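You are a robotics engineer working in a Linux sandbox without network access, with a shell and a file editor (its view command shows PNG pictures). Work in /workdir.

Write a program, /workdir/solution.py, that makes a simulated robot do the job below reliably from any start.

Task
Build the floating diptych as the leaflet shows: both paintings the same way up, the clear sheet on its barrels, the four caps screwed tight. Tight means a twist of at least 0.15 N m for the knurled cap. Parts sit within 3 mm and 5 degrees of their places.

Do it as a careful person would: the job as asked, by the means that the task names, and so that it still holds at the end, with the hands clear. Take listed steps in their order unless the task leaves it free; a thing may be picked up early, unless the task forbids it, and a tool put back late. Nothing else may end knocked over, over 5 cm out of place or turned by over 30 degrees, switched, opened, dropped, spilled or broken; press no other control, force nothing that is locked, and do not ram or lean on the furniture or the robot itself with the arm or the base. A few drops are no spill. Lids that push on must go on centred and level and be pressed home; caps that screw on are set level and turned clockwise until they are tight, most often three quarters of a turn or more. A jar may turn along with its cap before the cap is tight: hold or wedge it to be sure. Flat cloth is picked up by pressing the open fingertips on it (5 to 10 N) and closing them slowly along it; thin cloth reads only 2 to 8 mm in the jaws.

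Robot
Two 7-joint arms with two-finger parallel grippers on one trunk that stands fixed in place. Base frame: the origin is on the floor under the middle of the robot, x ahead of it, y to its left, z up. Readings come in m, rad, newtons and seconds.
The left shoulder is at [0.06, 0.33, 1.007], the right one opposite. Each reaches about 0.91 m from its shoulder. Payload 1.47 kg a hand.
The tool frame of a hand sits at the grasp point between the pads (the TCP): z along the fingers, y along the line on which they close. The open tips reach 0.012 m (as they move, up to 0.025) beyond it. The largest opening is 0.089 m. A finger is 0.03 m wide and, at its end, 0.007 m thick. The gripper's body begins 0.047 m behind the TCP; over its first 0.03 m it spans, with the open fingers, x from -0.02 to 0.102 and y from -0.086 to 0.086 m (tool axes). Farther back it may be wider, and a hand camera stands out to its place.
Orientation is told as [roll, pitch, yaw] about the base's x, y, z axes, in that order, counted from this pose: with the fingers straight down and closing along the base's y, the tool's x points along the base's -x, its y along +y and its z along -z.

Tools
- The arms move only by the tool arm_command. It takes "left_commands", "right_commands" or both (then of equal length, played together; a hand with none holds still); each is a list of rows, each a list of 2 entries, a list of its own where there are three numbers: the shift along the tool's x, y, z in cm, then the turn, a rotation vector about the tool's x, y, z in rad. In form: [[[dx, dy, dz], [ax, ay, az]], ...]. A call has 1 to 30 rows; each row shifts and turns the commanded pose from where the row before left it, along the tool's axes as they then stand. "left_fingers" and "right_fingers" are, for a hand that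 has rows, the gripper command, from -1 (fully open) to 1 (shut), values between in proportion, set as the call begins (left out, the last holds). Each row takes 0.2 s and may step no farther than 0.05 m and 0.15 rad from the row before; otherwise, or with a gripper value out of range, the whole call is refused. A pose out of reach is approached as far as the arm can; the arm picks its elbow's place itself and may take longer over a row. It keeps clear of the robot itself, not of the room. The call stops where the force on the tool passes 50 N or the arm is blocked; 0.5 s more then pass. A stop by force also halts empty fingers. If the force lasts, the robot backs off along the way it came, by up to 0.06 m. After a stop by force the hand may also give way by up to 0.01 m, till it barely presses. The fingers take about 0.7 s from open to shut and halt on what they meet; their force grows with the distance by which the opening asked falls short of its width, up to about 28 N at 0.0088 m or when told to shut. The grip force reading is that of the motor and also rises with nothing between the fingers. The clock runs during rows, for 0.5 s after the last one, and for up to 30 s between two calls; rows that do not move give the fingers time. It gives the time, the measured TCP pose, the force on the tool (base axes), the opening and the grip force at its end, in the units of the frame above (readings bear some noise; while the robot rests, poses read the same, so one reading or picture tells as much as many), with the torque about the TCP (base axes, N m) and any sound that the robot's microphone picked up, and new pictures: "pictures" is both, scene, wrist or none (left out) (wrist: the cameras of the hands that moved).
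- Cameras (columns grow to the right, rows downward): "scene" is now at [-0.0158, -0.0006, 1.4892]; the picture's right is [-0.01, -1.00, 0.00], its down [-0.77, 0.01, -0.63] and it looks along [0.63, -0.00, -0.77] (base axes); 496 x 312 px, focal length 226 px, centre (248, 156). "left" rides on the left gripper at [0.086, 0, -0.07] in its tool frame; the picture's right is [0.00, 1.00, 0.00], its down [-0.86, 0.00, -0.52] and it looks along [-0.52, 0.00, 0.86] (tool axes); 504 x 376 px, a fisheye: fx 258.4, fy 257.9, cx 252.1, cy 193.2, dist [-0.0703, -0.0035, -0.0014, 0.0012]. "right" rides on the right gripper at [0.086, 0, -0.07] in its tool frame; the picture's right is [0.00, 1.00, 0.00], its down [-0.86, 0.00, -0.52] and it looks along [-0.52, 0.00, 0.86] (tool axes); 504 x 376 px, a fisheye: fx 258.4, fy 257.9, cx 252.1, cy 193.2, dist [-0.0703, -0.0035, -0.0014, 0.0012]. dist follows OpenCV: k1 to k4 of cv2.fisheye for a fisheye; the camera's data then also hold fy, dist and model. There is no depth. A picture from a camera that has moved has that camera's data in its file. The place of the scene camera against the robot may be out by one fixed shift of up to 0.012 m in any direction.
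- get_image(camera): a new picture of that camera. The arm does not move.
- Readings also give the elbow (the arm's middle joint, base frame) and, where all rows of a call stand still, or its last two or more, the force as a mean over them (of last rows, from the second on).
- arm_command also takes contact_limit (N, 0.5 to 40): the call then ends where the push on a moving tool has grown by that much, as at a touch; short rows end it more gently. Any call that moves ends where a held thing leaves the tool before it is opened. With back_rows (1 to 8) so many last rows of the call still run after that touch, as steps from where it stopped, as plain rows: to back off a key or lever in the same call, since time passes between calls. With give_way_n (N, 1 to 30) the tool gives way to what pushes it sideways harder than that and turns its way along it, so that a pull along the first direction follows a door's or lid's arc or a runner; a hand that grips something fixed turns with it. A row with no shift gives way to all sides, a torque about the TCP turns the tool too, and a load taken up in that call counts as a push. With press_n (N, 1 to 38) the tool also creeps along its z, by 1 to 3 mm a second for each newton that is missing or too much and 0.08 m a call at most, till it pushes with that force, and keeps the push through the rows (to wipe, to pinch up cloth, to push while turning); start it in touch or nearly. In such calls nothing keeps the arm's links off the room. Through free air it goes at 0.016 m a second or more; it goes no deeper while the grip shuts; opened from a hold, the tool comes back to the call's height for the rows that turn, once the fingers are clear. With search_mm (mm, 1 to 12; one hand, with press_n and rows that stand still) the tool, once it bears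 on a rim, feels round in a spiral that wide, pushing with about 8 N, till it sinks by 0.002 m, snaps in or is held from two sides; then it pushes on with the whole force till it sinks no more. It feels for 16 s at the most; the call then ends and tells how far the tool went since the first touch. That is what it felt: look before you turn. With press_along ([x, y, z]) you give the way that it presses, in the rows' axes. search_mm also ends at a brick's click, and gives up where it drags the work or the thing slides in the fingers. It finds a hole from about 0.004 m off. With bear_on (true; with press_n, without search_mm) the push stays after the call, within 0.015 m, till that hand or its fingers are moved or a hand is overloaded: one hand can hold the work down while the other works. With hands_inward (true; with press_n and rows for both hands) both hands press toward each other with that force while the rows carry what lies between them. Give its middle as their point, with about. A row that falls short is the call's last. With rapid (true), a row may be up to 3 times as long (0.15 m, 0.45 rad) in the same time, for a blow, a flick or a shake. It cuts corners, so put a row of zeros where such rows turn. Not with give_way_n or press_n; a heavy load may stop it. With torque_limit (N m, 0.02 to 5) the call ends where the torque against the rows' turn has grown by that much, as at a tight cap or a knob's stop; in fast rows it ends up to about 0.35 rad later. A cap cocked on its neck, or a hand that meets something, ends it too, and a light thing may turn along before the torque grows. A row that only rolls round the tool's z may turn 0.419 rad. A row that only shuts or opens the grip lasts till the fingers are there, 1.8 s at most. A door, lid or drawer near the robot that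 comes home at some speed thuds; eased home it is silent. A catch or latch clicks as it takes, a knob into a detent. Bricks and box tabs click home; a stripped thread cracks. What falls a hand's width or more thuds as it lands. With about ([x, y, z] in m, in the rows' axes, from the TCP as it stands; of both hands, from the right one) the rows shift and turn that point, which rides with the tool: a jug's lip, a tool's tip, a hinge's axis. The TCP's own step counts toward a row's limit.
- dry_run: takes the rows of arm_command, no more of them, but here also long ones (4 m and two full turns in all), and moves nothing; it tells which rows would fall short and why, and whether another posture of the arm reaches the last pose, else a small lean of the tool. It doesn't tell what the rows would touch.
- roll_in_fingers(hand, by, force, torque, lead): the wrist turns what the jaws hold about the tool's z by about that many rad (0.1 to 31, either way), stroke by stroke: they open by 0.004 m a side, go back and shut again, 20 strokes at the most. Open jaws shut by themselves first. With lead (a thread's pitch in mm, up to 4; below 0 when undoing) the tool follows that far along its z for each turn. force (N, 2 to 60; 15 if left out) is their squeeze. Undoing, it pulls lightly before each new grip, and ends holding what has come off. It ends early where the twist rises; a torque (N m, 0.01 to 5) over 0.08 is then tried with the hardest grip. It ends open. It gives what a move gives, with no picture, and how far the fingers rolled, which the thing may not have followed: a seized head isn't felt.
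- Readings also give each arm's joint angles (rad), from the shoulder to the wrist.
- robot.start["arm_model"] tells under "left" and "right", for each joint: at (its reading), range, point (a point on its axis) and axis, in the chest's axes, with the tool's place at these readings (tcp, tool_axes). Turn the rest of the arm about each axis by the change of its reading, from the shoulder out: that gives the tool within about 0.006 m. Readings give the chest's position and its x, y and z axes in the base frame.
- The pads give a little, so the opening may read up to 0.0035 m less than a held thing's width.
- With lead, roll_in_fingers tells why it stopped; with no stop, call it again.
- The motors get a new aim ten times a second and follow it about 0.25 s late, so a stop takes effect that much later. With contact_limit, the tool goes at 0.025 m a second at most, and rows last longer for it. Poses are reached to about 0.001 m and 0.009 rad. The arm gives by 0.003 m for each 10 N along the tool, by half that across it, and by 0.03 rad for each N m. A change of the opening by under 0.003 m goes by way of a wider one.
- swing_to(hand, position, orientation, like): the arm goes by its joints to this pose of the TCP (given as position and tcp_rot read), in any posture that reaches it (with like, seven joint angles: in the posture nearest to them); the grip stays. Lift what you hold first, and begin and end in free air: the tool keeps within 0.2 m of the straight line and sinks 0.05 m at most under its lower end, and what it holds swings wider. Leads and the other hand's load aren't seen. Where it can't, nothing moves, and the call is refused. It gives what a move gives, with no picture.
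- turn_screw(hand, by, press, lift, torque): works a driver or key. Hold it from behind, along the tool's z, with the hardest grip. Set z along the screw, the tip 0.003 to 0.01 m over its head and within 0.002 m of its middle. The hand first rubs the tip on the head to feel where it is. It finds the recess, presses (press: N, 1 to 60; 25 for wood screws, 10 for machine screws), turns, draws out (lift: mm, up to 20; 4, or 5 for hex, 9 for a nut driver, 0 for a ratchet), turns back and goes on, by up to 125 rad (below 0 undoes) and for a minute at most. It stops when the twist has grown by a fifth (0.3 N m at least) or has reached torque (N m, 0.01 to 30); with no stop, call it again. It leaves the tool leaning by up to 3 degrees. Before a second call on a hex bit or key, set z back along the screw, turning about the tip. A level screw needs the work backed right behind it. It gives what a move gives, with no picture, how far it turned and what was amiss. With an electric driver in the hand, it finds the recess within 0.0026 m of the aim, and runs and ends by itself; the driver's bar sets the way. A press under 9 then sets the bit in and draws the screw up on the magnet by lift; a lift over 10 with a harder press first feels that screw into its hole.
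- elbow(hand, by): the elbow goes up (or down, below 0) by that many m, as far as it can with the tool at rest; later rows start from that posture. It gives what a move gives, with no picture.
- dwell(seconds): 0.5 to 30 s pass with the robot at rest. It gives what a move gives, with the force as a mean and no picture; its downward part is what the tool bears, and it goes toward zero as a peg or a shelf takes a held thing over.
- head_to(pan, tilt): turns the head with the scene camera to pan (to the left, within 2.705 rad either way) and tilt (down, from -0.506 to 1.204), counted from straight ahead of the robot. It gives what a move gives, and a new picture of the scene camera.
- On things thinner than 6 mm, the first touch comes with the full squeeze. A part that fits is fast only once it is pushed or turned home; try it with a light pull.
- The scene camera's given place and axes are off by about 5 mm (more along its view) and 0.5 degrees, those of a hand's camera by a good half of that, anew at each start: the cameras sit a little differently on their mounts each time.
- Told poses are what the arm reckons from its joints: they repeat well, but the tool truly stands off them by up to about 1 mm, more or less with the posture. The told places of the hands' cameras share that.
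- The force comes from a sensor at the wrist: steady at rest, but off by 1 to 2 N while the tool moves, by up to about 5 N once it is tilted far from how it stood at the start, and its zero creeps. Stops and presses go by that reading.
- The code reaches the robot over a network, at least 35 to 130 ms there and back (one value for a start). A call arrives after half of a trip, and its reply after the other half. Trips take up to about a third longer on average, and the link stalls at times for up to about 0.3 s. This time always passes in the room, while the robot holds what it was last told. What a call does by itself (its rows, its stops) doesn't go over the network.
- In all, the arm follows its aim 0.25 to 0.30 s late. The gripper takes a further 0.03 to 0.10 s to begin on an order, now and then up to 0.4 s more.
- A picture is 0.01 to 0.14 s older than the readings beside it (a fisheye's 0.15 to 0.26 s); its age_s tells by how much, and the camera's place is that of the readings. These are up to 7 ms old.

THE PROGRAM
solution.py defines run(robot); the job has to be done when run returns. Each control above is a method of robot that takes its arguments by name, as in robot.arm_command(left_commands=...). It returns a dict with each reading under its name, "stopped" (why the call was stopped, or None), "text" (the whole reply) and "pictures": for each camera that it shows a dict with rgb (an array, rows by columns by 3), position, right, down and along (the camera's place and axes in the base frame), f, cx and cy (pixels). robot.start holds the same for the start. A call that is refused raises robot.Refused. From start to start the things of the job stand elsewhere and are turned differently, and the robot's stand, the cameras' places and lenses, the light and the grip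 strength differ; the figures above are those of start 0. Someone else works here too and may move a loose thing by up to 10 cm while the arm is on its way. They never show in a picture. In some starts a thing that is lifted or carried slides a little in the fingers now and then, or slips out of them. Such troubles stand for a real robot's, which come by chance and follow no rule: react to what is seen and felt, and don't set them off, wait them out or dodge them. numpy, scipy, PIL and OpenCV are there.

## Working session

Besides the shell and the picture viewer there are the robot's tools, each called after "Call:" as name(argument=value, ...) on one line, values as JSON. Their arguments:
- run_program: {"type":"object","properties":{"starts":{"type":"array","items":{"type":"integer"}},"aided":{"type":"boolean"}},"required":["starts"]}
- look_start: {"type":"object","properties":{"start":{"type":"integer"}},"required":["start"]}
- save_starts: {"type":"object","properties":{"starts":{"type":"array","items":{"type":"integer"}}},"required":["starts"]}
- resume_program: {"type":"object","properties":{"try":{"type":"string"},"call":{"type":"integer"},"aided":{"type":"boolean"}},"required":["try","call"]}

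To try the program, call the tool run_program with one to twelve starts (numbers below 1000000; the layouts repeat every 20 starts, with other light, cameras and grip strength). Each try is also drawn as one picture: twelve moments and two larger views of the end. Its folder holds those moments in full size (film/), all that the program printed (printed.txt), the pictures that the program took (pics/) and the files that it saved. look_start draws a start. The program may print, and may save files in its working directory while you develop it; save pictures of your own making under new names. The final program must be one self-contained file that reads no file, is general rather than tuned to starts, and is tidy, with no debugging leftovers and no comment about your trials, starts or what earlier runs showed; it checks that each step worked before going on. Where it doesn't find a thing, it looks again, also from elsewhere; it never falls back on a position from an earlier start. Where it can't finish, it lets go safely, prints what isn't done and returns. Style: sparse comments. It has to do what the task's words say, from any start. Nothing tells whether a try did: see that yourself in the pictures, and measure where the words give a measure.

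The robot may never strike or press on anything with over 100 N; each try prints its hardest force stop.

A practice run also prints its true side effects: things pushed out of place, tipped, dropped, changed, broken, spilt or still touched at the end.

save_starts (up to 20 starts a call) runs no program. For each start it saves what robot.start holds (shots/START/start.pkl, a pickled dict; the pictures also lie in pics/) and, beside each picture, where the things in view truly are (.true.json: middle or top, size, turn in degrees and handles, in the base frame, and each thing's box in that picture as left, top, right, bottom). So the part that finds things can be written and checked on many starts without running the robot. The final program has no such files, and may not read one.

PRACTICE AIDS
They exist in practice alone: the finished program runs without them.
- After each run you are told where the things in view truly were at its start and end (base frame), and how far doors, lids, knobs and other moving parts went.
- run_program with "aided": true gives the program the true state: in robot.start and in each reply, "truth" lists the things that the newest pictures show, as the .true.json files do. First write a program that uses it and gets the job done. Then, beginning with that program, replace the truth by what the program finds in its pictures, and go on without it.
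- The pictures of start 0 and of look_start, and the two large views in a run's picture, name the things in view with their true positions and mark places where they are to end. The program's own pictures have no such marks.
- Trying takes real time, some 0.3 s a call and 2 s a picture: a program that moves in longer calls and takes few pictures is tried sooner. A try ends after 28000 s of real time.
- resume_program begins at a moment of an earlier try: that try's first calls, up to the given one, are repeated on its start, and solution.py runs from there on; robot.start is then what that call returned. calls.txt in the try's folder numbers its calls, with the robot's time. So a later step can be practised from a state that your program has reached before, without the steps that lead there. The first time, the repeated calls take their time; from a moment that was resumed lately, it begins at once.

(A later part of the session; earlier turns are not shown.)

```bash
cd /workdir && cat src/60_job.py
```

```text
# ---------------------------------------------------------------- the job

@dataclass
class Hold:
    """A part in a hand; grip is the part's pose in the tool's frame."""
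    arm: Arm
    part: Part
    grip: Pose

    def tool_for(self, pose):
        return pose @ self.grip.inverse()


@dataclass
class Plan:
    cost: float
    arm: Arm
    tool: Pose
    direct: bool


ENTRY = {PAINTING: 2 * POCKET[2], BARREL: STUD_HEIGHT, CAP: 0.005}
HOVER = {PAINTING: 0.058, BARREL: 0.058, CAP: 0.04}


def crowding(gap, wanted=0.012):
    return 60 * max(0.0, wanted - gap) + 4 * (gap < 0.003)


def is_ready(part):
    """Whether the part can go to its seat as it lies, or must first be stood level."""
    return part.kind is PAINTING or part.kind.round and part.pose.tilt < 0.07


def grips(part):
    """Tool poses that take the part by its sides, each with a cost."""
    kind, frame, shifts = part.kind, part.pose, (0.0,)
    if kind is LYING:
        shifts = (0.004, 0.009, -0.009, 0.0)
    elif not is_ready(part):
        frame = Pose.flat(part.pose.p, heading(part.pose.R[:, 2]))
    facings = np.arange(24) * PI / 12 if kind.round and is_ready(part) else (0.0, PI)
    for facing, pitch, shift, lift in itertools.product(
            facings, (0.0, 0.15, -0.15, 0.3, -0.3, 0.45, 0.6, 0.75), shifts, (0.0, 0.003, 0.006, 0.009)):
        axes = tool_axes(facing, pitch)
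        anchor = np.array([np.clip(-0.025 * pitch, -0.007, 0.007), 0, fingertip(kind.width)])
        height = kind.tip_height + lift - kind.half[2] + (0.015 - abs(anchor[0])) * abs(math.sin(pitch))
        if height < kind.half[2] - 0.004 if kind is not LYING else height < -0.002:
            tool = frame @ Pose(EZ * height + shift * tool_axes(facing)[:, 0] - axes @ anchor, axes)
            upend = 1.5 * (pitch + 0.3) + 3 * (shift < 0.003) + 20 * abs(shift - 0.004)
            yield (upend if kind is LYING else 2.5 * pitch ** 2) + 120 * lift, tool


class Job:
    def __init__(self, robot):
        self.robot = robot
        self.scene = Scene()
        self.left, self.right = Arm(robot, "left", self.scene), Arm(robot, "right", self.scene)
        self.hold = None
        self.sheet_held = False
        self.surveys = 0
        self.tight = 0
        self.random = np.random.default_rng(0)

    def attempt(self, what, step, *arguments, tries=4):
        for _ in range(tries):
            try:
                log("==", what)
                return step(*arguments)
            except (Mishap, self.robot.Refused) as mishap:
                log("MISHAP", what, mishap)
                reason = mishap
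                self.free_hands()
        raise Stuck(f"{what}: {reason}")

    def use(self, arm):
        """Takes the other hand out of the way."""
        other = self.left if arm is self.right else self.right
        if norm(other.pose.p - other.home.p) > 0.02:
            other.travel(other.home)
        return arm

    def free_hands(self):
        """Sets down what a hand still holds, and lifts the hands."""
        if self.sheet_held:
            self.return_sheet()
        hold = self.hold
        if hold and abs(hold.arm.width - hold.part.kind.width) < 0.008:
            try:
                self.put_aside()
            except (Mishap, self.robot.Refused):
                hold.arm.move(hold.arm.pose.moved(-EZ * 0.09), contact_limit=4)
        if self.hold:
            self.hold = None
            self.scene.sightings = []
            hold.arm.let_go(hold.part.kind.opening)
        for arm in (self.left, self.right):
            arm.load = np.zeros((0, 3))
            if self.scene.board is not None and norm(arm.raised(arm.pose).p - arm.pose.p) > 0.002:
                arm.move(arm.raised(arm.pose))

    # -------- getting bearings

    def overview(self):
        """Finds the large things roughly with the head camera."""
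        scene = self.scene
        for pan, tilt in ((0.0, 0.9), (0.25, 0.8), (-0.25, 1.0), (0.0, 0.7)):
            view = View(self.robot.head_to(pan=pan, tilt=tilt)["pictures"]["scene"])
            middle = np.array([0.55, 0.0, TABLE_GUESS + 2 * (BOARD[2] + PLAQUE[2])])
            plaque = search(view, empty_plaque_outline, middle, (0.3, 0.45), 0.004, yaws(0, 6, 0.08), least=0.5)
            if not plaque:
                continue
            scene.plaque = fit([view], empty_plaque_outline, plaque[0][1], level_spread(0.01, 1e-5, 0.1), (3, 2)).pose
            base = scene.plaque.p - EZ * 2 * PLAQUE[2]
            board = search(view, board_outline, base, 0.15, 0.005, yaws(0, 10, 0.02), least=0.3)
            leaflet = search(view, functools.partial(leaflet_outline, share=0.3), base + [0.22, 0, -2 * BOARD[2]],
                             (0.17, 0.3), 0.005, yaws(0, 9, 0.05), least=0.45)
            sheets = search(view.without([scene.plaque.at(corners(PLAQUE + 0.01))]), sheet_outline, base + EZ * 0.047,
                            (0.15, 0.45), 0.004, yaws(0, 5, 0.08), count=3, least=0.08)
            log("overview", plaque[0][0], [s for s, _ in board], [s for s, _ in leaflet], [(round(s, 2), p.p) for s, p in sheets])
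            if board and leaflet and sheets:
                scene.board = board[0][1]
                scene.leaflet = fit([view], leaflet_outline, leaflet[0][1], level_spread(0.01, 1e-5, 0.05), (4, 3, 2)).pose
                return [scene.plaque.inverse() @ pose for _, pose in sheets]
        raise Stuck("the plaque, the board, the leaflet or the sheet is not to be seen")

    def view_of(self, arm, target, facing, height, pitch=0.0, opening=FULL_OPENING):
        """A picture with the target in its middle and the fingertips about height over it."""
        axes = tool_axes(facing, pitch)
        pose = arm.leaning(Pose(target + axes @ [0.5 * height - 0.02, 0, -height], axes), target)
        for _ in range(15):
            if self.scene.from_leaflet(arm.points(pose, opening or arm.width)).min() > 0.03:
                break
            pose = pose.moved(-self.scene.leaflet.R[:, 0] * 0.015)
        self.use(arm).travel(pose, opening)
        return arm.look()

    def calibrate(self, arm):
        """Feels the plaque's height, then fits its pose and the camera's mount to pictures from several sides."""
        scene, views = self.scene, []
        outward = heading(scene.plaque.p - arm.shoulder)
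        for twist, height, aside in ((0, 0.2, 0), (-1.9, 0.11, 0), (0, 0.075, -0.05), (1.9, 0.11, 0), (0, 0.075, 0.05)):
            views.append(self.view_of(arm, scene.plaque.at(EY * aside * arm.sign), outward - arm.sign * twist, height))
            if len(views) == 1:
                found = search(views[0], empty_plaque_outline, scene.plaque.p, 0.13, 0.002, yaws(scene.plaque.yaw, 10, 0.04), least=0.3)
                if not found:
                    self.overview()
                    raise Mishap("the plaque is not where it was seen")
                shift = found[0][1].p - scene.plaque.p
                scene.plaque = found[0][1]
                if norm(shift) < 0.035:
                    scene.board, scene.leaflet = scene.board.moved(shift), scene.leaflet.moved(shift)
        rough = fit(views, plaque_skyline, scene.plaque, level_spread(0.01, 0.02, 0.05), (12, 8, 4, 2), mount=arm.mount, blur=1e-3)
        if not rough.good(0.6, 200):
            raise Mishap("the pictures of the plaque disagree")
        spot = Pose(rough.pose.at([0, arm.sign * STUDS[0][1], fingertip(0.016) - 0.008]), tool_axes(rough.pose.yaw))
        arm.travel(spot, 0.016)
        short = arm.lower(spot, 0.018, force=3)
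        felt = rough.pose.moved(EZ * (short - 0.008))
        arm.move(arm.raised(arm.pose))
        if not 0.002 < short < 0.014:
            raise Mishap("the plaque was not felt where it was seen")
        found = fit(views, plaque_skyline, felt, [0.01, 0.01, 1e-4, 0.001, 0.001, 0.05], (4, 2, 2), mount=rough.mount, blur=1e-3)
        log("calibrate", arm.side, rough.pose.p, found.pose.p, rotvec(found.pose.R) * 1000, round(found.share, 2), found.mount * 1000)
        rise = EZ * (found.pose.p[2] - scene.plaque.p[2])
        scene.board, scene.leaflet = scene.board.moved(rise), scene.leaflet.moved(rise)
        arm.mount, scene.plaque = found.mount, found.pose.levelled()

    def find_sheet(self, guesses):
        scene = self.scene
        for guess in guesses:
            arm = self.left if scene.plaque.local(guess.p)[1] > -0.1 else self.right
            for _ in range(2):
                view = self.view_of(arm, guess.p, guess.yaw, 0.115)
                view = view.without([scene.plaque.at(corners(PLAQUE + 0.003) - EZ * PLAQUE[2])])
                for _, pose in search(view, sheet_outline, guess.p, 0.13, 0.002, yaws(guess.yaw, 10, 0.04), least=0.25):
                    found = fit([view], sheet_outline, pose, level_spread(0.005, 0.003, 0.05), (5, 3, 2))
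                    log("sheet", found.pose.p, round(found.pose.yaw, 3), round(found.share, 2), found.count)
                    if found.good(0.65, 50) and apart(pose.p, guess.p) < 0.03:
                        scene.sheet = found.pose
                        return
                    guess = pose
        raise Mishap("the clear sheet is not to be seen")

    def survey(self):
        """Looks over the table for loose parts; later rounds look from other sides and farther."""
        scene, later = self.scene, self.surveys > 0
        self.surveys += 1
        spots = [(self.right, -0.06, 0.03), (self.right, -0.08, -0.19), (self.right, -0.07, -0.43),
                 (self.right, 0.14, -0.45), (self.right, 0.12, -0.27)]
        if self.surveys % 3 == 0:
            spots += [(self.left, 0.04, 0.13), (self.left, -0.08, 0.33)]
        views = []
        for arm, x, y in spots:
            spot = scene.board.at([x, y, 0]) + later * self.random.normal(0, 0.025, 3) * [1, 1, 0]
            facing = scene.board.yaw + arm.sign * (PI / 2 if self.surveys % 2 else 0.5)
            views.append((spot, self.view_of(arm, spot, facing, 0.22, -0.25)))
        if not later:
            pictures = [view for _, view in views]
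            board = fit(pictures, board_outline, scene.board, level_spread(0.02, 1e-5, 0.03), (16, 8, 4, 2))
            leaflet = fit(pictures, leaflet_outline, scene.leaflet, level_spread(0.01, 1e-5, 0.04), (12, 6, 3, 2))
            log("board", board.pose.p, round(board.pose.yaw, 3), round(board.share, 2), "leaflet", leaflet.pose.p, round(leaflet.pose.yaw, 3), round(leaflet.share, 2), leaflet.pose.p - scene.leaflet.p)
            scene.board = board.pose if board.good(0.4) else scene.board
            scene.leaflet = leaflet.pose if leaflet.good(0.4) else scene.leaflet
        scene.sightings = []
        for spot, view in views:
            scene.spot(view, (PAINTING, BARREL, CAP, LYING), spot, 0.22, on_plaque=later)
        log("survey", [(p.name + "L" * (p.kind is LYING), p.pose.p, round(p.score, 2)) for p in scene.loose], len(scene.sightings))

    def get_bearings(self):
        for arm in (self.left, self.right):
            arm.swing_home()
        sheets = self.overview()
        self.attempt("calibrating the left camera", self.calibrate, self.left)
        self.attempt("finding the sheet", self.find_sheet, [self.scene.plaque @ pose for pose in sheets], tries=2)
        self.attempt("calibrating the right camera", self.calibrate, self.right)

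    def refind_plaque(self, arm):
        for twist, height in ((0.0, 0.16), (-1.2 * arm.sign, 0.22)):
            view = self.view_of(arm, self.scene.plaque.p, heading(self.scene.plaque.p - arm.shoulder) + twist, height,
                                opening=None if self.hold else FULL_OPENING)
            if self.scene.track_plaque(view, self.load_hulls(arm)) is not None:
                return
        raise Mishap("the plaque is not to be seen")

    def load_hulls(self, arm):
        hulls = [arm.pose.at(arm.load)] if len(arm.load) else []
        if self.scene.sheet_on:
            sheet = self.scene.plaque.moved(EZ * (BARREL_H + SHEET[2]))
            hulls += [sheet.at(n * d + t * along + corners(0.0065 * np.abs(t) + 0.0015 * np.abs(n) + 0.003 * EZ))
                      for n, d, t, length in sides(SHEET) for along in np.arange(-length, length + 0.01, 0.01)]
        return hulls

    # -------- picking up

    def seat_tool(self, hold, seat):
        """The best tool pose that puts the held part on its seat, with its cost."""
        arm, kind, options = hold.arm, hold.part.kind, []
        for yaw in np.arange(24) * PI / 12 if kind.round else [0.0]:
            tool = hold.tool_for(self.scene.plaque @ seat @ Pose.flat([0, 0, 0], yaw))
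            if arm.reaches(tool) and arm.reaches(tool.moved(EZ * HOVER[kind])):
                options.append((0.15 * arm.posture(tool)[1] ** 2, tool))
        best = (math.inf, None)
        for cost, tool in sorted(options, key=lambda option: option[0]):
            if cost < best[0]:
                gap = self.scene.room(tool.at(hand_points(round(kind.width + 0.008, 3))), but=hold.part)
                best = min(best, (cost + 100 * max(0.0, 0.003 - gap) + 10 * (gap < -0.003), tool), key=lambda option: option[0])
        return best

    def plan_pick(self, part, seat, near=None):
        """The cheapest grip that is clear of everything; near is a tool pose to keep close to."""
        scene, kind, best = self.scene, part.kind, Plan(math.inf, None, None, False)
        seat_costs = {}
        for arm in (self.right, self.left):
            options = []
            for cost, tool in grips(part):
                turn = 0.3 * tool.angle_to(near) if near else self.random.uniform(0, 0.05)
                if apart(tool.p, arm.shoulder) < 0.9:
                    options.append((cost + turn + 0.03 * arm.posture(tool)[1] ** 2 + 0.8 * (arm is self.left), tool))
            for cost, tool in sorted(options, key=lambda option: option[0]):
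                if cost >= best.cost:
                    break
                if not (arm.reaches(tool) and arm.reaches(tool.moved(EZ * 0.07))):
                    continue
                points = arm.points(tool, kind.opening, kind.width)
                if scene.headroom(points) < 0.002:
                    continue
                leaflet = scene.from_leaflet(np.r_[points, points + EZ * 0.07]).min()
                cost += crowding(scene.room(points, but=part)) + crowding(leaflet, 0.03) + 10 * (leaflet < 0)
                direct = is_ready(part)
                if direct and cost < best.cost:
                    grip = tool.inverse() @ part.pose
                    key = (arm, *np.round(np.r_[grip.p, grip.R[:, 0 if kind is PAINTING else 2]], 3))
                    if key not in seat_costs:
                        seat_costs[key] = self.seat_tool(Hold(arm, part, grip), seat)[0]
                    direct = seat_costs[key] < 3
                    cost += min(seat_costs[key], 3)
                if cost < best.cost:
                    best = Plan(cost, arm, tool, direct)
        return best

    def choose(self, name, seat):
        for _ in range(4):
            parts = [part for part in self.scene.loose if part.name == name]
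            if parts:
                plans = [(self.plan_pick(part, seat), part) for part in parts]
                plan, part = min(plans, key=lambda pair: pair[0].cost + 3 * (not is_ready(pair[1])) - 4 * min(pair[1].rank(), 0.2))
                if plan.cost < 12:
                    return part, plan
            self.survey()
        raise Mishap(f"no {name} is to be seen that a hand can get at")

    def approach(self, name, seat):
        """Goes over a part and looks at it until the grip planned on it holds still."""
        scene = self.scene
        part, plan = self.choose(name, seat)
        for _ in range(8):
            log("plan", part.name, part.pose.p, plan.arm.side, round(plan.cost, 2), plan.direct, "lean/twist", plan.arm.posture(plan.tool))
            arm = self.use(plan.arm)
            arm.travel(arm.raised(plan.tool, part.kind.width), part.kind.opening)
            view = arm.look()
            if not scene.examine(view, part) or part.name != name:
                if part.name == name:
                    scene.forget(part)
                scene.spot(view, [kind for kind in (PAINTING, BARREL, CAP, LYING) if kind.name == part.kind.name], part.pose.p, 0.13)
                part, plan = self.choose(name, seat)
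                continue
            scene.spot(view, (PAINTING, BARREL, CAP), part.pose.p, 0.08)
            before, plan = plan, self.plan_pick(part, seat, plan.tool)
            if plan.cost >= 12:
                raise Mishap(f"no hand can get at the {name}")
            if plan.arm is arm and apart(plan.tool.p, before.tool.p) < 0.015 and plan.tool.angle_to(before.tool) < 0.3:
                return part, plan
        raise Mishap(f"the {name} can't be made out")

    def pick(self, part, plan):
        arm, kind = plan.arm, part.kind
        if arm.lower(plan.tool, 0.026, force=5) > 0.003:
            raise Mishap("the fingers met something on the way down")
        arm.set_fingers(kind.width - 0.008)
        if abs(arm.width - kind.width) > 0.0035:
            arm.let_go(kind.opening)
            raise Mishap(f"the fingers missed the {part.name}")
        grip = plan.tool.inverse() @ part.pose
        grip.p += (plan.tool.p[2] - arm.pose.p[2]) * EZ @ plan.tool.R
        grip.p[1] = 0.0
        self.hold = Hold(arm, part, grip)
        arm.load = grip.at(corners(kind.half))
        if is_ready(part):
            self.measure_grip(arm.look(), resting=True)
        if arm.move(arm.raised(arm.pose)):
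            raise Mishap(f"the {part.name} slipped out")

    def measure_grip(self, view, resting=False):
        """Sees how the part sits in the fingers; gives how far it has slid or turned there."""
        hold, kind = self.hold, self.hold.part.kind
        arm = hold.arm
        if abs(arm.width - kind.width) > 0.0035:
            raise Mishap(f"the {hold.part.name} is no longer held as it was")
        before = arm.pose @ hold.grip
        across = arm.pose.R[:, 1]
        axes = np.stack([unit(np.cross(across, EZ)), across, np.cross(unit(np.cross(across, EZ)), across)], 1)
        steady = [0.002, 0.0004, 1e-5, 1e-5, 1e-5, 1e-5] if kind.round else [0.002, 0.0004, 1e-5, 0.003, 0.003, 0.01]
        found = fit([view], kind.outline, before, steady, (4, 3, 2), axes)
        slid = norm(found.pose.p - before.p)
        log("grip", "rest" if resting else "air", (found.pose.p - before.p) @ axes * 1000, round(found.share, 2), found.count)
        if not found.good(0.7, 9) or slid > (0.003 if resting else 0.001):
            for _, start in search(view, kind.outline, before.p, 0.02, 0.001, [before.R], top=kind.face):
                found = fit([view], kind.outline, start, [0.005, 0.001, 0.005, 0.01, 0.15, 0.01], (8, 5, 3, 2, 2), axes)
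            slid = max(norm(found.pose.p - before.p), 0.03 * found.pose.angle_to(before))
            log("grip SLID", (found.pose.p - before.p) @ axes * 1000, rotvec(found.pose.R @ before.R.T) @ axes, round(found.share, 2), found.count)
            if not found.good(0.55, 9):
                raise Mishap(f"the {hold.part.name} can't be made out in the fingers")
        hold.grip = arm.pose.inverse() @ found.pose
        arm.load = hold.grip.at(corners(kind.half))
        return slid

    def put_aside(self):
        """Sets the held part down on a free spot; a barrel that lay on its side is stood up."""
        scene, hold = self.scene, self.hold
        arm, part, kind = hold.arm, hold.part, hold.part.kind
        pitch = math.asin(arm.pose.R[2, 0])
        offset = (hold.grip.p - EZ * fingertip(kind.width)) @ tool_axes(0.0, pitch)[0]
        upend = kind is LYING and pitch < 0.05 and offset < -0.0015
        options = []
        for x, y, twist in itertools.product(np.arange(-0.12, 0.3, 0.03), np.arange(-0.56, 0.15, 0.035),
                                             (0.0,) if upend else (0.0, 1.0, -1.0, 1.7, -1.7)):
            spot = scene.board.at([x, y, 0])
            margin = kind.half[0] + 0.02
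            if len({scene.height(spot + nudge) for nudge in corners(margin)}) > 1 or scene.height(spot) > scene.board.p[2] + 0.001:
                continue
            outward = heading(spot - arm.shoulder)
            axes = tool_axes(outward + twist, 1.05 if upend else pitch)
            pose = Pose(spot, axes @ hold.grip.R)
            if kind is PAINTING:
                pose = pose.levelled()
            pose.p[2] = scene.height(spot) + kind.extent(pose.R, EZ)
            askew = 0.0 if kind.round or upend else max(0.0, abs(wrap(pose.yaw - outward)) - 1.8) * (kind is PAINTING)
            options.append((3 * apart(spot, scene.plaque.p) + 0.1 * abs(twist) + 2 * askew
                            + 12 * max(0.0, (0.56 if upend else 0.38) - apart(spot, arm.shoulder)), pose))
        for _, pose in sorted(options, key=lambda option: option[0]):
            tool = hold.tool_for(pose)
            if scene.room(pose.at(corners(kind.half)), but=part) > 0.04 and arm.reaches(tool) and arm.reaches(tool.moved(EZ * 0.07)):
                points = arm.points(tool, kind.opening)
                if scene.room(points, but=part) > 0.015 and scene.headroom(points) > -0.003:
                    break
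        else:
            raise Mishap("there is no free spot on the table")
        log("aside", part.name, pose.p, upend, arm.posture(tool))
        arm.travel(tool)
        arm.lower(tool.moved(-EZ * 0.008), 0.03, force=3)
        pose = arm.pose @ hold.grip
        part.kind = BARREL if upend else kind
        part.pose = Pose.flat([*pose.p[:2], scene.height(pose.p) + part.kind.half[2]], 0.0 if part.kind.round else pose.yaw)
        self.hold = None
        arm.let_go(kind.opening)

    # -------- building in

    def hover(self, seat):
        """Brings the held part over its seat, and measures both from there."""
        hold, scene = self.hold, self.scene
        for _ in range(4):
            tool = self.seat_tool(hold, seat)[1]
            if tool is None:
                raise Mishap("the seat is out of reach with this grip")
            hold.arm.travel(tool.moved(EZ * HOVER[hold.part.kind]))
            view = hold.arm.look()
            slid = self.measure_grip(view)
            moved = scene.track_plaque(view, self.load_hulls(hold.arm))
            if moved is None:
                self.refind_plaque(hold.arm)
            elif max(moved, slid) < 0.004:
                target = scene.plaque @ seat
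                if hold.part.kind is BARREL:
                    target = target.moved(self.sight_stud(view, target))
                if hold.part.kind.round:
                    target = Pose(target.p, (hold.arm.pose @ hold.grip).levelled().R)
                return hold.tool_for(target)
        raise Mishap("the seat keeps shifting")

    def sight_stud(self, view, seat):
        """How far the stud is seen to stand from where the plaque's outline puts it."""
        guess = Pose(np.r_[seat.p[:2], self.scene.plaque.p[2] + STUD_HEIGHT / 2], seat.R)
        found = fit([view], stud_outline, guess, level_spread(0.0015, 1e-5, 1e-5), (4, 3, 2))
        log("stud", (found.pose.p - guess.p) * 1000, round(found.share, 2), found.count)
        return (found.pose.p - guess.p) * found.good(0.6, 15)

    def insert(self, seat):
        """Lowers the held part into its pocket or onto its stud, probing about if it is held up."""
        arm, kind = self.hold.arm, self.hold.part.kind
        tool, entry = self.hover(seat), ENTRY[kind]
        for nudge in PROBES:
            short = arm.lower(tool.moved(nudge - EZ * 0.002), entry + 0.005) - 0.002
            log("insert", round(short * 1000, 1), (arm.pose.p - tool.p) * 1000)
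            if short < max(entry - 0.005, entry / 2):
                break
        else:
            arm.move(arm.raised(arm.pose))
            raise Mishap(f"the {self.hold.part.name} won't go in")
        if kind is BARREL and short > 0.003:
            arm.move(arm.pose.moved(-EZ * short), shift=0.005, contact_limit=8, give_way_n=2)
        self.hold.part.pose = self.scene.plaque @ seat
        self.hold = None
        arm.let_go(kind.width + 0.008)

    def is_seated(self, arm, part, seat):
        scene, kind = self.scene, part.kind
        view = arm.look()
        scene.track_plaque(view, self.load_hulls(arm))
        place = scene.plaque @ seat
        outline = (lambda eye: kind.outline(eye)[:1]) if kind is BARREL else kind.outline
        spread = [0.003, 0.003, 0.001, 0.05, 0.05, 0.05] if kind is PAINTING else level_spread(0.002, 1e-5, 1e-5)
        found = fit([view], outline, place, spread, (5, 3, 2))
        log("seated?", part.name, (found.pose.p - place.p) * 1000, rotvec(found.pose.R @ place.R.T) * 57.3, round(found.share, 2), found.count)
        return found.good(0.5, 9) and apart(found.pose.p, place.p) < 0.002 and found.pose.angle_to(place) < 0.035

    def install(self, name, seat):
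        for _ in range(4):
            part, plan = self.approach(name, seat)
            self.pick(part, plan)
            if plan.direct:
                break
            self.put_aside()
        else:
            raise Mishap(f"the {name} can't be brought into a good grip")
        self.insert(seat)
        if not self.is_seated(plan.arm, part, seat):
            if part.kind is not PAINTING:
                self.scene.sightings = []
            raise Mishap(f"the {name} is not on its seat")
        self.scene.forget(part)
        self.scene.seats.append(Part(part.kind, seat, name))
```

```bash
cd /workdir && cat src/70_sheet.py src/debug.py build.py ed.py rp.py
```

```text
    # -------- the sheet

    def notch(self, arm, sheet, back=0.0):
        """The tool pose whose slanted fingers cradle the sheet's short edge on that arm's side."""
        z, upper = unit(np.array([0, -arm.sign, -1.0])), unit(np.array([0, -arm.sign, 1.0]))
        p = EY * arm.sign * (SHEET[1] - BITE) + EZ * SHEET[2] - z * (fingertip(NOTCH) + back) - upper * NOTCH / 2
        return sheet @ Pose(p, np.stack([EX, np.cross(z, EX), z], 1))

    def carry_sheet(self, way, turn=0.0, **options):
        """Shifts both hands, and turns them about the point between them."""
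        middle, turn = (self.left.pose.p + self.right.pose.p) / 2, rot(EZ * turn)
        goals = {arm: Pose(middle + way + turn @ (arm.pose.p - middle), turn @ arm.pose.R) for arm in (self.left, self.right)}
        stopped = move(goals, **options)
        if stopped and "as much as was asked" not in stopped:
            if not self.holds_sheet():
                raise Mishap("the sheet slipped out")
            move(goals, **options)

    def holds_sheet(self):
        return (self.left.width + self.right.width) / 2 > NOTCH - SQUEEZE + 0.001

    def between_hands(self):
        left, right = self.left.pose.p, self.right.pose.p
        return Pose.flat((left + right) / 2, heading(left - right) - PI / 2)

    def see_sheet(self, guess):
        views = [arm.look() for arm in (self.left, self.right)]
        found = fit(views, sheet_outline, guess, [0.004, 0.004, 0.002, 0.01, 0.02, 0.03], (10, 6, 3, 2))
        log("see_sheet", (found.pose.p - guess.p) * 1000, rotvec(found.pose.R @ guess.R.T) * 1000, round(found.share, 2), found.count, [((f.pose.p - found.pose.p) * 1000, round(f.share, 2)) for f in (fit([v], sheet_outline, found.pose, level_spread(0.003, 1e-5, 0.005), (3, 2)) for v in views)])
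        if not found.good(0.5, 40):
            raise Mishap("the sheet is not where it was expected")
        return views, found.pose

    def take_sheet(self):
        scene, arms = self.scene, (self.left, self.right)
        self.find_sheet([scene.sheet])
        for arm in arms:
            arm.travel(self.notch(arm, scene.sheet, 0.05), NOTCH + 0.018)
        move({arm: self.notch(arm, scene.sheet, 0.045) for arm in arms}, rest=2)
        scene.sheet = self.see_sheet(scene.sheet)[1].levelled()
        move({arm: self.notch(arm, scene.sheet, 0.03) for arm in arms})
        if move({arm: self.notch(arm, scene.sheet) for arm in arms}, shift=0.005, contact_limit=5):
            move({arm: self.notch(arm, scene.sheet, 0.045) for arm in arms})
            raise Mishap("the fingers met something at the sheet")
        self.sheet_held = True
        play({arm: [] for arm in arms}, NOTCH - SQUEEZE, rest=4)
        if not self.holds_sheet():
            raise Mishap("the fingers missed the sheet")
        return self.between_hands().inverse() @ scene.sheet

    def release_sheet(self):
        arms = (self.left, self.right)
        play({arm: [] for arm in arms}, NOTCH + 0.008, rest=4)
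        move({arm: arm.pose @ Pose.flat([0, 0, -0.045]) for arm in arms}, shift=0.015)
        self.sheet_held = False

    def return_sheet(self):
        """Lays a sheet that won't go on back on its block."""
        home, here = self.scene.sheet, self.between_hands()
        try:
            self.carry_sheet(EZ * max(0.0, home.p[2] + 0.045 - here.p[2]))
            self.carry_sheet((home.p - here.p) * [1, 1, 0], wrap(home.yaw - here.yaw), shift=0.025)
            self.carry_sheet(-EZ * 0.05, shift=0.005, contact_limit=3)
        except Mishap:
            pass
        self.release_sheet()

    def lay_sheet(self):
        scene = self.scene
        grip = self.take_sheet()
        over_studs = STUD_HEIGHT + SHEET[2] + 0.008
        self.carry_sheet(EZ * 0.03, shift=0.015)
        for attempt in range(4):
            sheet = self.between_hands() @ grip
            self.carry_sheet((scene.plaque.p - sheet.p) * [1, 1, 0], wrap(scene.plaque.yaw - sheet.yaw), shift=0.025)
            self.carry_sheet(EZ * (scene.plaque.p[2] + over_studs - sheet.p[2]), shift=0.015, rest=2, contact_limit=4)
            views, sheet = self.see_sheet(self.between_hands() @ grip)
            grip = self.between_hands().inverse() @ sheet
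            plaque = fit(views, plaque_outline, scene.plaque, level_spread(0.002, 0.001, 0.015), (5, 3, 2), blur=1e-3)
            log("sheet over plaque", (plaque.pose.p - scene.plaque.p) * 1000, round(plaque.pose.yaw, 4), round(plaque.share, 2), plaque.count, "off", (sheet.p - plaque.pose.p) * 1000, round(sheet.yaw - plaque.pose.yaw, 4))
            if not plaque.good(0.4, 30):
                raise Mishap("the plaque is not under the sheet")
            scene.plaque = Pose(np.r_[plaque.pose.p[:2], scene.plaque.p[2]], plaque.pose.R)
            if max(apart(sheet.at(stud), scene.plaque.at(stud)) for stud in STUDS) < 0.0008 + 0.0003 * attempt:
                break
        depth = sheet.p[2] - (scene.plaque.p[2] + BARREL_H + SHEET[2])
        seats = {arm: arm.pose.moved(-EZ * depth) for arm in (self.left, self.right)}
        for nudge in PROBES:
            lower({arm: tool.moved(nudge - EZ * 0.002) for arm, tool in seats.items()}, STUD_HEIGHT - BARREL_H + 0.006, 3)
            short = max(arm.pose.p[2] - tool.p[2] for arm, tool in seats.items())
            log("sheet down", nudge * 1000, round(short * 1000, 1))
            if short < 0.005:
                break
        else:
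            raise Mishap("the sheet won't go over the studs")
        self.release_sheet()
        scene.sheet_on = True

    def check_sheet(self):
        scene = self.scene
        view = self.view_of(self.use(self.right), scene.plaque.p, scene.plaque.yaw, 0.13)
        scene.track_plaque(view, self.load_hulls(self.right))
        place = scene.plaque.moved(EZ * (BARREL_H + SHEET[2]))
        found = fit([view], sheet_outline, place, [0.004, 0.004, 0.005, 0.05, 0.05, 0.03], (8, 5, 3, 2))
        log("sheet seated?", (found.pose.p - place.p) * 1000, rotvec(found.pose.R @ place.R.T) * 57.3, round(found.share, 2), found.count)
        return found.good(0.5, 40) and apart(found.pose.p, place.p) < 0.003 and found.pose.p[2] < place.p[2] + 0.004, found.pose

    def install_sheet(self):
        self.lay_sheet()
        seated, pose = self.check_sheet()
        if not seated:
            self.scene.sheet, self.scene.sheet_on = pose, False
            raise Mishap("the sheet doesn't lie on the barrels")

    # -------- the caps

    def tighten(self, seat):
        scene, options = self.scene, []
        for arm, twist in itertools.product((self.right, self.left), (0.0, -0.6, 0.6)):
            cap = scene.plaque @ seat
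            tool = arm.posed(cap.p + EZ * (fingertip(CAP.width) + CAP.tip_height + 0.001 - CAP.half[2]), np.zeros(3), twist)
            if arm.reaches(tool) and arm.reaches(tool.moved(EZ * 0.04)):
                options.append((abs(twist) + 2 * (arm is self.left), arm, tool))
        if not options:
            raise Stuck("a cap is out of reach")
        _, arm, tool = min(options, key=lambda option: option[0])
        self.use(arm).travel(tool.moved(EZ * 0.055), CAP.opening)
        view = arm.look()
        moved = scene.track_plaque(view, self.load_hulls(arm))
        if moved is None:
            self.refind_plaque(arm)
        if moved is None or moved > 0.01:
            raise Mishap("the plaque has moved")
        cap = fit([view], cap_outline, scene.plaque @ seat, level_spread(0.002, 1e-5, 1e-5), (4, 3, 2))
        log("cap", (cap.pose.p - (scene.plaque @ seat).p) * 1000, round(cap.share, 2), cap.count)
        if arm.lower(Pose(np.r_[cap.pose.p[:2], tool.p[2]], tool.R), 0.016, force=5) > 0.003:
            raise Mishap("the fingers met something at the cap")
        for _ in range(4):
            reply = self.robot.roll_in_fingers(hand=arm.side, by=15, force=20, torque=TIGHT, lead=THREAD_LEAD_MM)
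            arm.read(reply)
            log("roll", arm.side, arm.pose.p, reply["clock"], log.extra(reply))
            if "torque asked" in reply["text"]:
                break
        else:
            raise Mishap("the cap turns without getting tight")
        arm.let_go(CAP.opening)
        seat.p[2] -= THREAD_LENGTH
        self.is_seated(arm, Part(CAP, seat, "cap"), seat)
        self.tight += 1

    def build(self):
        self.get_bearings()
        for name, y in POCKET_Y.items():
            seat = Pose.flat([0, y, CANVAS[2] - 2 * POCKET[2]])
            self.attempt(f"setting the {name} painting", self.install, name, seat, tries=8)
        for stud in STUDS:
            self.attempt("setting a barrel", self.install, "barrel", Pose.flat(stud + EZ * BARREL_H / 2), tries=8)
        self.attempt("laying the sheet", self.install_sheet)
        for stud in STUDS:
            seat = Pose.flat(stud + EZ * (BARREL_H + 2 * SHEET[2] + THREAD_LENGTH + CAP_H / 2))
            self.attempt("setting a cap", self.install, "cap", seat, tries=8)
            self.attempt("tightening a cap", self.tighten, seat)

    def stand_clear(self):
        self.free_hands()
        for arm in (self.left, self.right):
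            if self.scene.leaflet is not None:
                arm.travel(arm.home, FULL_OPENING)


def run(robot):
    job = Job(robot)
    try:
        job.build()
        print("The diptych is built.")
    except (Stuck, robot.Refused) as trouble:
        print(f"Not finished, stopped at {trouble}.")
    try:
        job.stand_clear()
    except (Mishap, robot.Refused) as trouble:
        print(f"The hands could not be taken all the way back: {trouble}.")
    log.truth("end")


import pickle, re, time, traceback
np.set_printoptions(precision=4, suppress=True, linewidth=250)


class _Log:
    def __init__(self):
        self.file, self.count, self.state, self.calls = None, 0, {}, 0

    def fmt(self, a):
        if isinstance(a, np.ndarray):
            return "[" + " ".join(("%.1f" if np.abs(a).max() > 1.3 else "%.4f") % x for x in a.ravel()) + "]"
        if isinstance(a, (list, tuple)):
            return "(" + " ".join(map(self.fmt, a)) + ")"
        return "%.4g" % a if isinstance(a, float) else str(a)

    def __call__(self, *a):
        self.file = self.file or open("log.txt", "w")
        print("%d" % self.calls, *map(self.fmt, a), file=self.file, flush=True)

    def picture(self, arm, reply):
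        self.count += 1
        s = arm.scene
        state = {k: (getattr(s, k).p, getattr(s, k).R) for k in ("plaque", "board", "leaflet", "sheet") if getattr(s, k) is not None}
        pickle.dump((reply["pictures"][arm.side], {k: v for k, v in reply.items() if k != "pictures"}, arm.side, arm.mount, state, (arm.pose.p, arm.pose.R, arm.width)), open("p_%d.pkl" % self.count, "wb"))
        self("   pic", self.count, arm.side)

    def move(self, paths, first, options, reply):
        out = []
        for arm, path in paths.items():
            aim = path[min(first + ROWS, len(path) - 1)]
            out.append((arm.side[0], arm.pose.p, ((arm.pose.p - aim.p) * 1000).round(1).tolist(), round(arm.pose.angle_to(aim) * 1000), arm.force.round(1).tolist(), arm.width))
            if not reply["stopped"] and norm(arm.pose.p - aim.p) > 0.003:
                out.append((reply[arm.side + "_joint angles"], self.extra(reply)))
        self("   move", out, options or "", reply["clock"], (reply["stopped"] or "").replace("the force on the tool changed by as much as was asked", "TOUCH")[:70])

    def extra(self, reply):
        return [l[:260] for l in reply["text"].split("\n") if not re.match(r"(left_|right_|chest|head|clock|right joints allow|left joints allow)", l)]

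    def truth(self, tag):
        self(tag, "cpu %.0f" % time.process_time())


log = _Log()
_run = run


class _Counted:
    def __init__(self, robot):
        self._robot = robot

    def __getattr__(self, name):
        thing = getattr(self._robot, name)
        if name in ("start", "Refused"):
            return thing

        def call(**k):
            reply = thing(**k)
            log.calls += 1
            for line in reply["text"].split("\n"):
                if re.search("sound|heard|thud|click|crack", line):
                    log("SOUND", line[:200])
            return reply
        return call


def run(robot):
    try:
        _run(_Counted(robot))
    except Exception:
        log("CRASH", traceback.format_exc())
        print("CRASH", traceback.format_exc()[-300:])
import glob,re,sys
src=''.join(open(f).read() for f in sorted(glob.glob('/workdir/src/[1-8]0_*.py')))
if 'final' in sys.argv:
    src=''.join(l for l in src.splitlines(True) if not re.match(r'\s*log[(.]',l))
else:
    src+=open('/workdir/src/debug.py').read()
compile(src,'solution.py','exec'); open('/workdir/solution.py','w').write(src); print(len(src.splitlines()),'lines')
def sub(f,*pairs):
    f='/workdir/src/'+f
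    s=open(f).read()
    for a,b in zip(pairs[::2],pairs[1::2]):
        assert s.count(a)==1,(f,s.count(a),a)
        s=s.replace(a,b)
    open(f,'w').write(s)
def between(f,a,b,new):
    f='/workdir/src/'+f
    s=open(f).read()
    assert s.count(a)==1,(f,s.count(a),a)
    i=s.index(a); j=s.index(b,i+1) if b else len(s)
    open(f,'w').write(s[:i]+new+s[j:])
import vt,pickle
from vt import *
def _l(*a):
    print(*[np.round(x,4) if isinstance(x,np.ndarray) else x for x in a])
vt.log=_l
def pic(run,n,mount=None):
    p,l,side,m,state,(tp,tR,w)=pickle.load(open(f'/workdir/runs/{run}/p_{n}.pkl','rb'))
    v=View(p,m if mount is None else mount,Pose(tp,tR),w); v.reply=l; v.side=side; v.state={k:Pose(*x) for k,x in state.items()}; v.m=m; v.pic=p
    return v
```

Call:
run_program(starts=[56,58,47,42,44,46])

```text
start 56: the program ran to its end; ended at 766 s after 282 calls; force stops 0; side effects: none; picture: runs/010_start56/film.png
truly, at the start (base frame, m): summer painting middle [0.411, -0.188, 0.756], turned 61.0 degrees; evening painting middle [0.568, -0.465, 0.756], turned 63.0 degrees; clear cover sheet middle [0.575, 0.27, 0.796], turned -90.0 degrees; spacer barrel middle [0.594, -0.267, 0.76], turned -99.0 degrees; spacer barrel middle [0.443, -0.446, 0.76], turned -85.0 degrees; spacer barrel middle [0.527, -0.358, 0.76], turned 65.0 degrees; spacer barrel middle [0.485, -0.356, 0.76], turned 117.0 degrees; knurled cap middle [0.53, -0.231, 0.756], turned 160.0 degrees; knurled cap middle [0.823, -0.431, 0.747], turned 10.0 degrees; knurled cap middle [0.666, -0.323, 0.756], turned -23.0 degrees; knurled cap middle [0.674, -0.256, 0.756], turned 157.0 degrees; blue work board middle [0.555, -0.03, 0.767], turned -90.0 degrees; walnut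 plaque middle [0.585, -0.03, 0.774], turned -90.0 degrees
truly, at the end (base frame, m): summer painting middle [0.586, 0.012, 0.77], turned -90.0 degrees; evening painting middle [0.585, -0.062, 0.77], turned -90.0 degrees; clear cover sheet middle [0.586, -0.024, 0.791], turned -90.0 degrees; spacer barrel middle [0.645, 0.065, 0.778], turned -79.0 degrees; spacer barrel middle [0.645, -0.115, 0.778], turned -55.0 degrees; spacer barrel middle [0.525, -0.115, 0.778], turned 140.0 degrees; spacer barrel middle [0.525, 0.065, 0.778], turned -175.0 degrees; knurled cap middle [0.525, 0.065, 0.8], turned 160.0 degrees; knurled cap middle [0.525, -0.115, 0.8], turned 3.0 degrees; knurled cap middle [0.645, -0.115, 0.8], turned -71.0 degrees; knurled cap middle [0.645, 0.065, 0.8], turned 156.0 degrees
The diptych is built.

start 58: the program ran to its end; ended at 465 s after 302 calls; force stops 0; side effects: none; picture: runs/010_start58/film.png
truly, at the start (base frame, m): summer painting middle [0.381, 0.039, 0.756], turned 98.0 degrees; evening painting middle [0.596, -0.098, 0.756], turned 0.0 degrees; clear cover sheet middle [0.525, 0.42, 0.796], turned -90.0 degrees; spacer barrel middle [0.584, -0.202, 0.76], turned -61.0 degrees; spacer barrel middle [0.668, -0.302, 0.76], turned 3.0 degrees; spacer barrel middle [0.648, -0.17, 0.76], turned 73.0 degrees; spacer barrel middle [0.438, -0.231, 0.76], turned 114.0 degrees; knurled cap middle [0.605, -0.301, 0.756], turned 35.0 degrees; knurled cap middle [0.354, -0.096, 0.756], turned -170.0 degrees; knurled cap middle [0.518, -0.294, 0.756], turned 143.0 degrees; knurled cap middle [0.45, -0.306, 0.756], turned 12.0 degrees; blue work board middle [0.505, 0.12, 0.767], turned -90.0 degrees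; walnut plaque middle [0.535, 0.12, 0.774], turned -90.0 degrees; diptych leaflet middle [0.793, 0.132, 0.873], turned -89.0 degrees
truly, at the end (base frame, m): summer painting middle [0.536, 0.158, 0.77], turned -90.0 degrees; evening painting middle [0.535, 0.084, 0.77], turned -90.0 degrees; clear cover sheet middle [0.535, 0.122, 0.791], turned -90.0 degrees; spacer barrel middle [0.474, 0.032, 0.778], turned -18.0 degrees; spacer barrel middle [0.476, 0.212, 0.778], turned 107.0 degrees; spacer barrel middle [0.594, 0.031, 0.778], turned 103.0 degrees; spacer barrel middle [0.595, 0.211, 0.778], turned 129.0 degrees; knurled cap middle [0.605, -0.301, 0.756], turned 35.0 degrees; knurled cap middle [0.354, -0.096, 0.756], turned -170.0 degrees; knurled cap middle [0.392, 0.164, 0.756], turned -132.0 degrees; knurled cap middle [0.392, 0.06, 0.756], turned 92.0 degrees
Not finished, stopped at setting a cap: the seat is out of reach with this grip.

start 47: the program ran to its end; ended at 828 s after 318 calls; force stops 0; side effects: none; picture: runs/010_start47/film.png
truly, at the start (base frame, m): summer painting middle [0.402, -0.081, 0.756], turned 12.0 degrees; evening painting middle [0.61, -0.127, 0.753], turned 109.0 degrees; clear cover sheet middle [0.425, 0.42, 0.796], turned -90.0 degrees; spacer barrel middle [0.52, -0.288, 0.76], turned 152.0 degrees; spacer barrel middle [0.244, -0.135, 0.76], turned -147.0 degrees; spacer barrel middle [0.303, 0.104, 0.76], turned -130.0 degrees; spacer barrel middle [0.448, -0.279, 0.76], turned -84.0 degrees; knurled cap middle [0.407, -0.211, 0.756], turned -79.0 degrees; knurled cap middle [0.226, -0.058, 0.747], turned -50.0 degrees; knurled cap middle [0.317, -0.24, 0.756], turned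 124.0 degrees; knurled cap middle [0.568, -0.278, 0.756], turned -29.0 degrees; walnut plaque middle [0.435, 0.12, 0.774], turned -90.0 degrees; blue work board middle [0.405, 0.12, 0.767], turned -90.0 degrees; diptych leaflet middle [0.713, 0.193, 0.873], turned -86.0 degrees
truly, at the end (base frame, m): summer painting middle [0.434, 0.161, 0.77], turned -90.0 degrees; evening painting middle [0.434, 0.086, 0.77], turned -90.0 degrees; clear cover sheet middle [0.435, 0.124, 0.791], turned -90.0 degrees; spacer barrel middle [0.374, 0.033, 0.778], turned -173.0 degrees; spacer barrel middle [0.493, 0.213, 0.778], turned -134.0 degrees; spacer barrel middle [0.374, 0.213, 0.778], turned -146.0 degrees; spacer barrel middle [0.494, 0.033, 0.778], turned -62.0 degrees; knurled cap middle [0.494, 0.033, 0.8], turned -78.0 degrees; knurled cap middle [0.374, 0.213, 0.8], turned -2.0 degrees; knurled cap middle [0.374, 0.033, 0.8], turned 106.0 degrees; knurled cap middle [0.494, 0.213, 0.8], turned -16.0 degrees
The diptych is built.

start 42: the program ran to its end; ended at 610 s after 387 calls; force stops 0; side effects: none; picture: runs/010_start42/film.png
truly, at the start (base frame, m): summer painting middle [0.474, -0.213, 0.756], turned -5.0 degrees; evening painting middle [0.751, -0.274, 0.753], turned -151.0 degrees; clear cover sheet middle [0.575, 0.32, 0.796], turned -90.0 degrees; spacer barrel middle [0.396, -0.326, 0.76], turned 96.0 degrees; spacer barrel middle [0.416, 0.001, 0.76], turned -155.0 degrees; spacer barrel middle [0.473, -0.046, 0.76], turned 137.0 degrees; spacer barrel middle [0.504, -0.358, 0.76], turned 64.0 degrees; knurled cap middle [0.665, -0.178, 0.756], turned -40.0 degrees; knurled cap middle [0.665, -0.416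, 0.756], turned 62.0 degrees; knurled cap middle [0.672, -0.284, 0.756], turned 84.0 degrees; knurled cap middle [0.541, -0.401, 0.756], turned 145.0 degrees; blue work board middle [0.555, 0.02, 0.767], turned -90.0 degrees; walnut plaque middle [0.585, 0.02, 0.774], turned -90.0 degrees; diptych leaflet middle [0.868, 0.071, 0.873], turned -86.0 degrees
truly, at the end (base frame, m): summer painting middle [0.586, 0.058, 0.77], turned -90.0 degrees; evening painting middle [0.585, -0.016, 0.77], turned -90.0 degrees; clear cover sheet middle [0.586, 0.022, 0.791], turned -90.0 degrees; spacer barrel middle [0.527, 0.111, 0.778], turned 166.0 degrees; knurled cap middle [0.436, 0.02, 0.756], turned 177.0 degrees; knurled cap middle [0.436, -0.049, 0.756], turned 121.0 degrees
Not finished, stopped at setting a cap: the hand fell short.

start 44: the program ran to its end; ended at 529 s after 362 calls; force stops 0; side effects: none; picture: runs/010_start44/film.png
truly, at the start (base frame, m): summer painting middle [0.353, -0.216, 0.756], turned 70.0 degrees; evening painting middle [0.691, -0.273, 0.753], turned 19.0 degrees; clear cover sheet middle [0.525, 0.32, 0.796], turned -90.0 degrees; spacer barrel middle [0.654, -0.171, 0.76], turned 18.0 degrees; spacer barrel middle [0.541, -0.203, 0.76], turned 144.0 degrees; spacer barrel middle [0.648, -0.415, 0.76], turned -41.0 degrees; spacer barrel middle [0.528, -0.313, 0.76], turned -106.0 degrees; knurled cap middle [0.368, -0.305, 0.756], turned -127.0 degrees; knurled cap middle [0.556, -0.259, 0.756], turned -157.0 degrees; knurled cap middle [0.564, -0.377, 0.756], turned -79.0 degrees; knurled cap middle [0.596, -0.133, 0.756], turned 128.0 degrees; blue work board middle [0.505, 0.02,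 0.767], turned -90.0 degrees; walnut plaque middle [0.535, 0.02, 0.774], turned -90.0 degrees; diptych leaflet middle [0.814, 0.054, 0.873], turned -87.0 degrees
truly, at the end (base frame, m): summer painting middle [0.537, 0.059, 0.77], turned -90.0 degrees; evening painting middle [0.537, -0.015, 0.77], turned -90.0 degrees; clear cover sheet middle [0.537, 0.023, 0.791], turned -91.0 degrees; spacer barrel middle [0.475, -0.068, 0.778], turned -8.0 degrees; spacer barrel middle [0.595, -0.068, 0.778], turned 161.0 degrees; spacer barrel middle [0.596, 0.112, 0.778], turned 43.0 degrees; spacer barrel middle [0.476, 0.112, 0.778], turned -99.0 degrees; knurled cap middle [0.368, -0.305, 0.756], turned -127.0 degrees; knurled cap middle [0.578, 0.131, 0.8], turned -38.0 degrees; knurled cap middle [0.597, 0.112, 0.803], turned -20.0 degrees; knurled cap middle [0.596, -0.133, 0.756], turned 128.0 degrees
Not finished, stopped at tightening a cap: the fingers met something at the cap.

start 46: the program ran to its end; ended at 286 s after 178 calls; force stops 0; side effects: none; picture: runs/010_start46/film.png
truly, at the start (base frame, m): summer painting middle [0.536, -0.207, 0.756], turned 83.0 degrees; evening painting middle [0.309, 0.095, 0.756], turned 86.0 degrees; clear cover sheet middle [0.475, 0.42, 0.796], turned -90.0 degrees; spacer barrel middle [0.591, -0.051, 0.76], turned -117.0 degrees; spacer barrel middle [0.613, -0.212, 0.76], turned -163.0 degrees; spacer barrel middle [0.292, -0.194, 0.76], turned -94.0 degrees; spacer barrel middle [0.701, -0.126, 0.751], turned 179.0 degrees; knurled cap middle [0.377, 0.023, 0.756], turned 96.0 degrees; knurled cap middle [0.385, -0.378, 0.747], turned 178.0 degrees; knurled cap middle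 [0.329, -0.156, 0.756], turned -179.0 degrees; knurled cap middle [0.323, -0.273, 0.756], turned -91.0 degrees; walnut plaque middle [0.485, 0.12, 0.774], turned -90.0 degrees; blue work board middle [0.455, 0.12, 0.767], turned -90.0 degrees; diptych leaflet middle [0.769, 0.128, 0.873], turned -86.0 degrees
truly, at the end (base frame, m): summer painting middle [0.484, 0.157, 0.77], turned -90.0 degrees; evening painting middle [0.484, 0.083, 0.77], turned -90.0 degrees; clear cover sheet middle [0.483, 0.17, 0.796], turned -90.0 degrees; spacer barrel middle [0.544, 0.21, 0.778], turned -117.0 degrees; spacer barrel middle [0.425, 0.21, 0.778], turned -103.0 degrees; spacer barrel middle [0.546, 0.03, 0.778], turned -112.0 degrees; spacer barrel middle [0.425, 0.03, 0.778], turned -47.0 degrees; knurled cap middle [0.377, 0.023, 0.756], turned 96.0 degrees; knurled cap middle [0.385, -0.378, 0.747], turned 178.0 degrees; knurled cap middle [0.329, -0.156, 0.756], turned -179.0 degrees; knurled cap middle [0.323, -0.273, 0.756], turned -91.0 degrees
Not finished, stopped at laying the sheet: the clear sheet is not to be seen.
```

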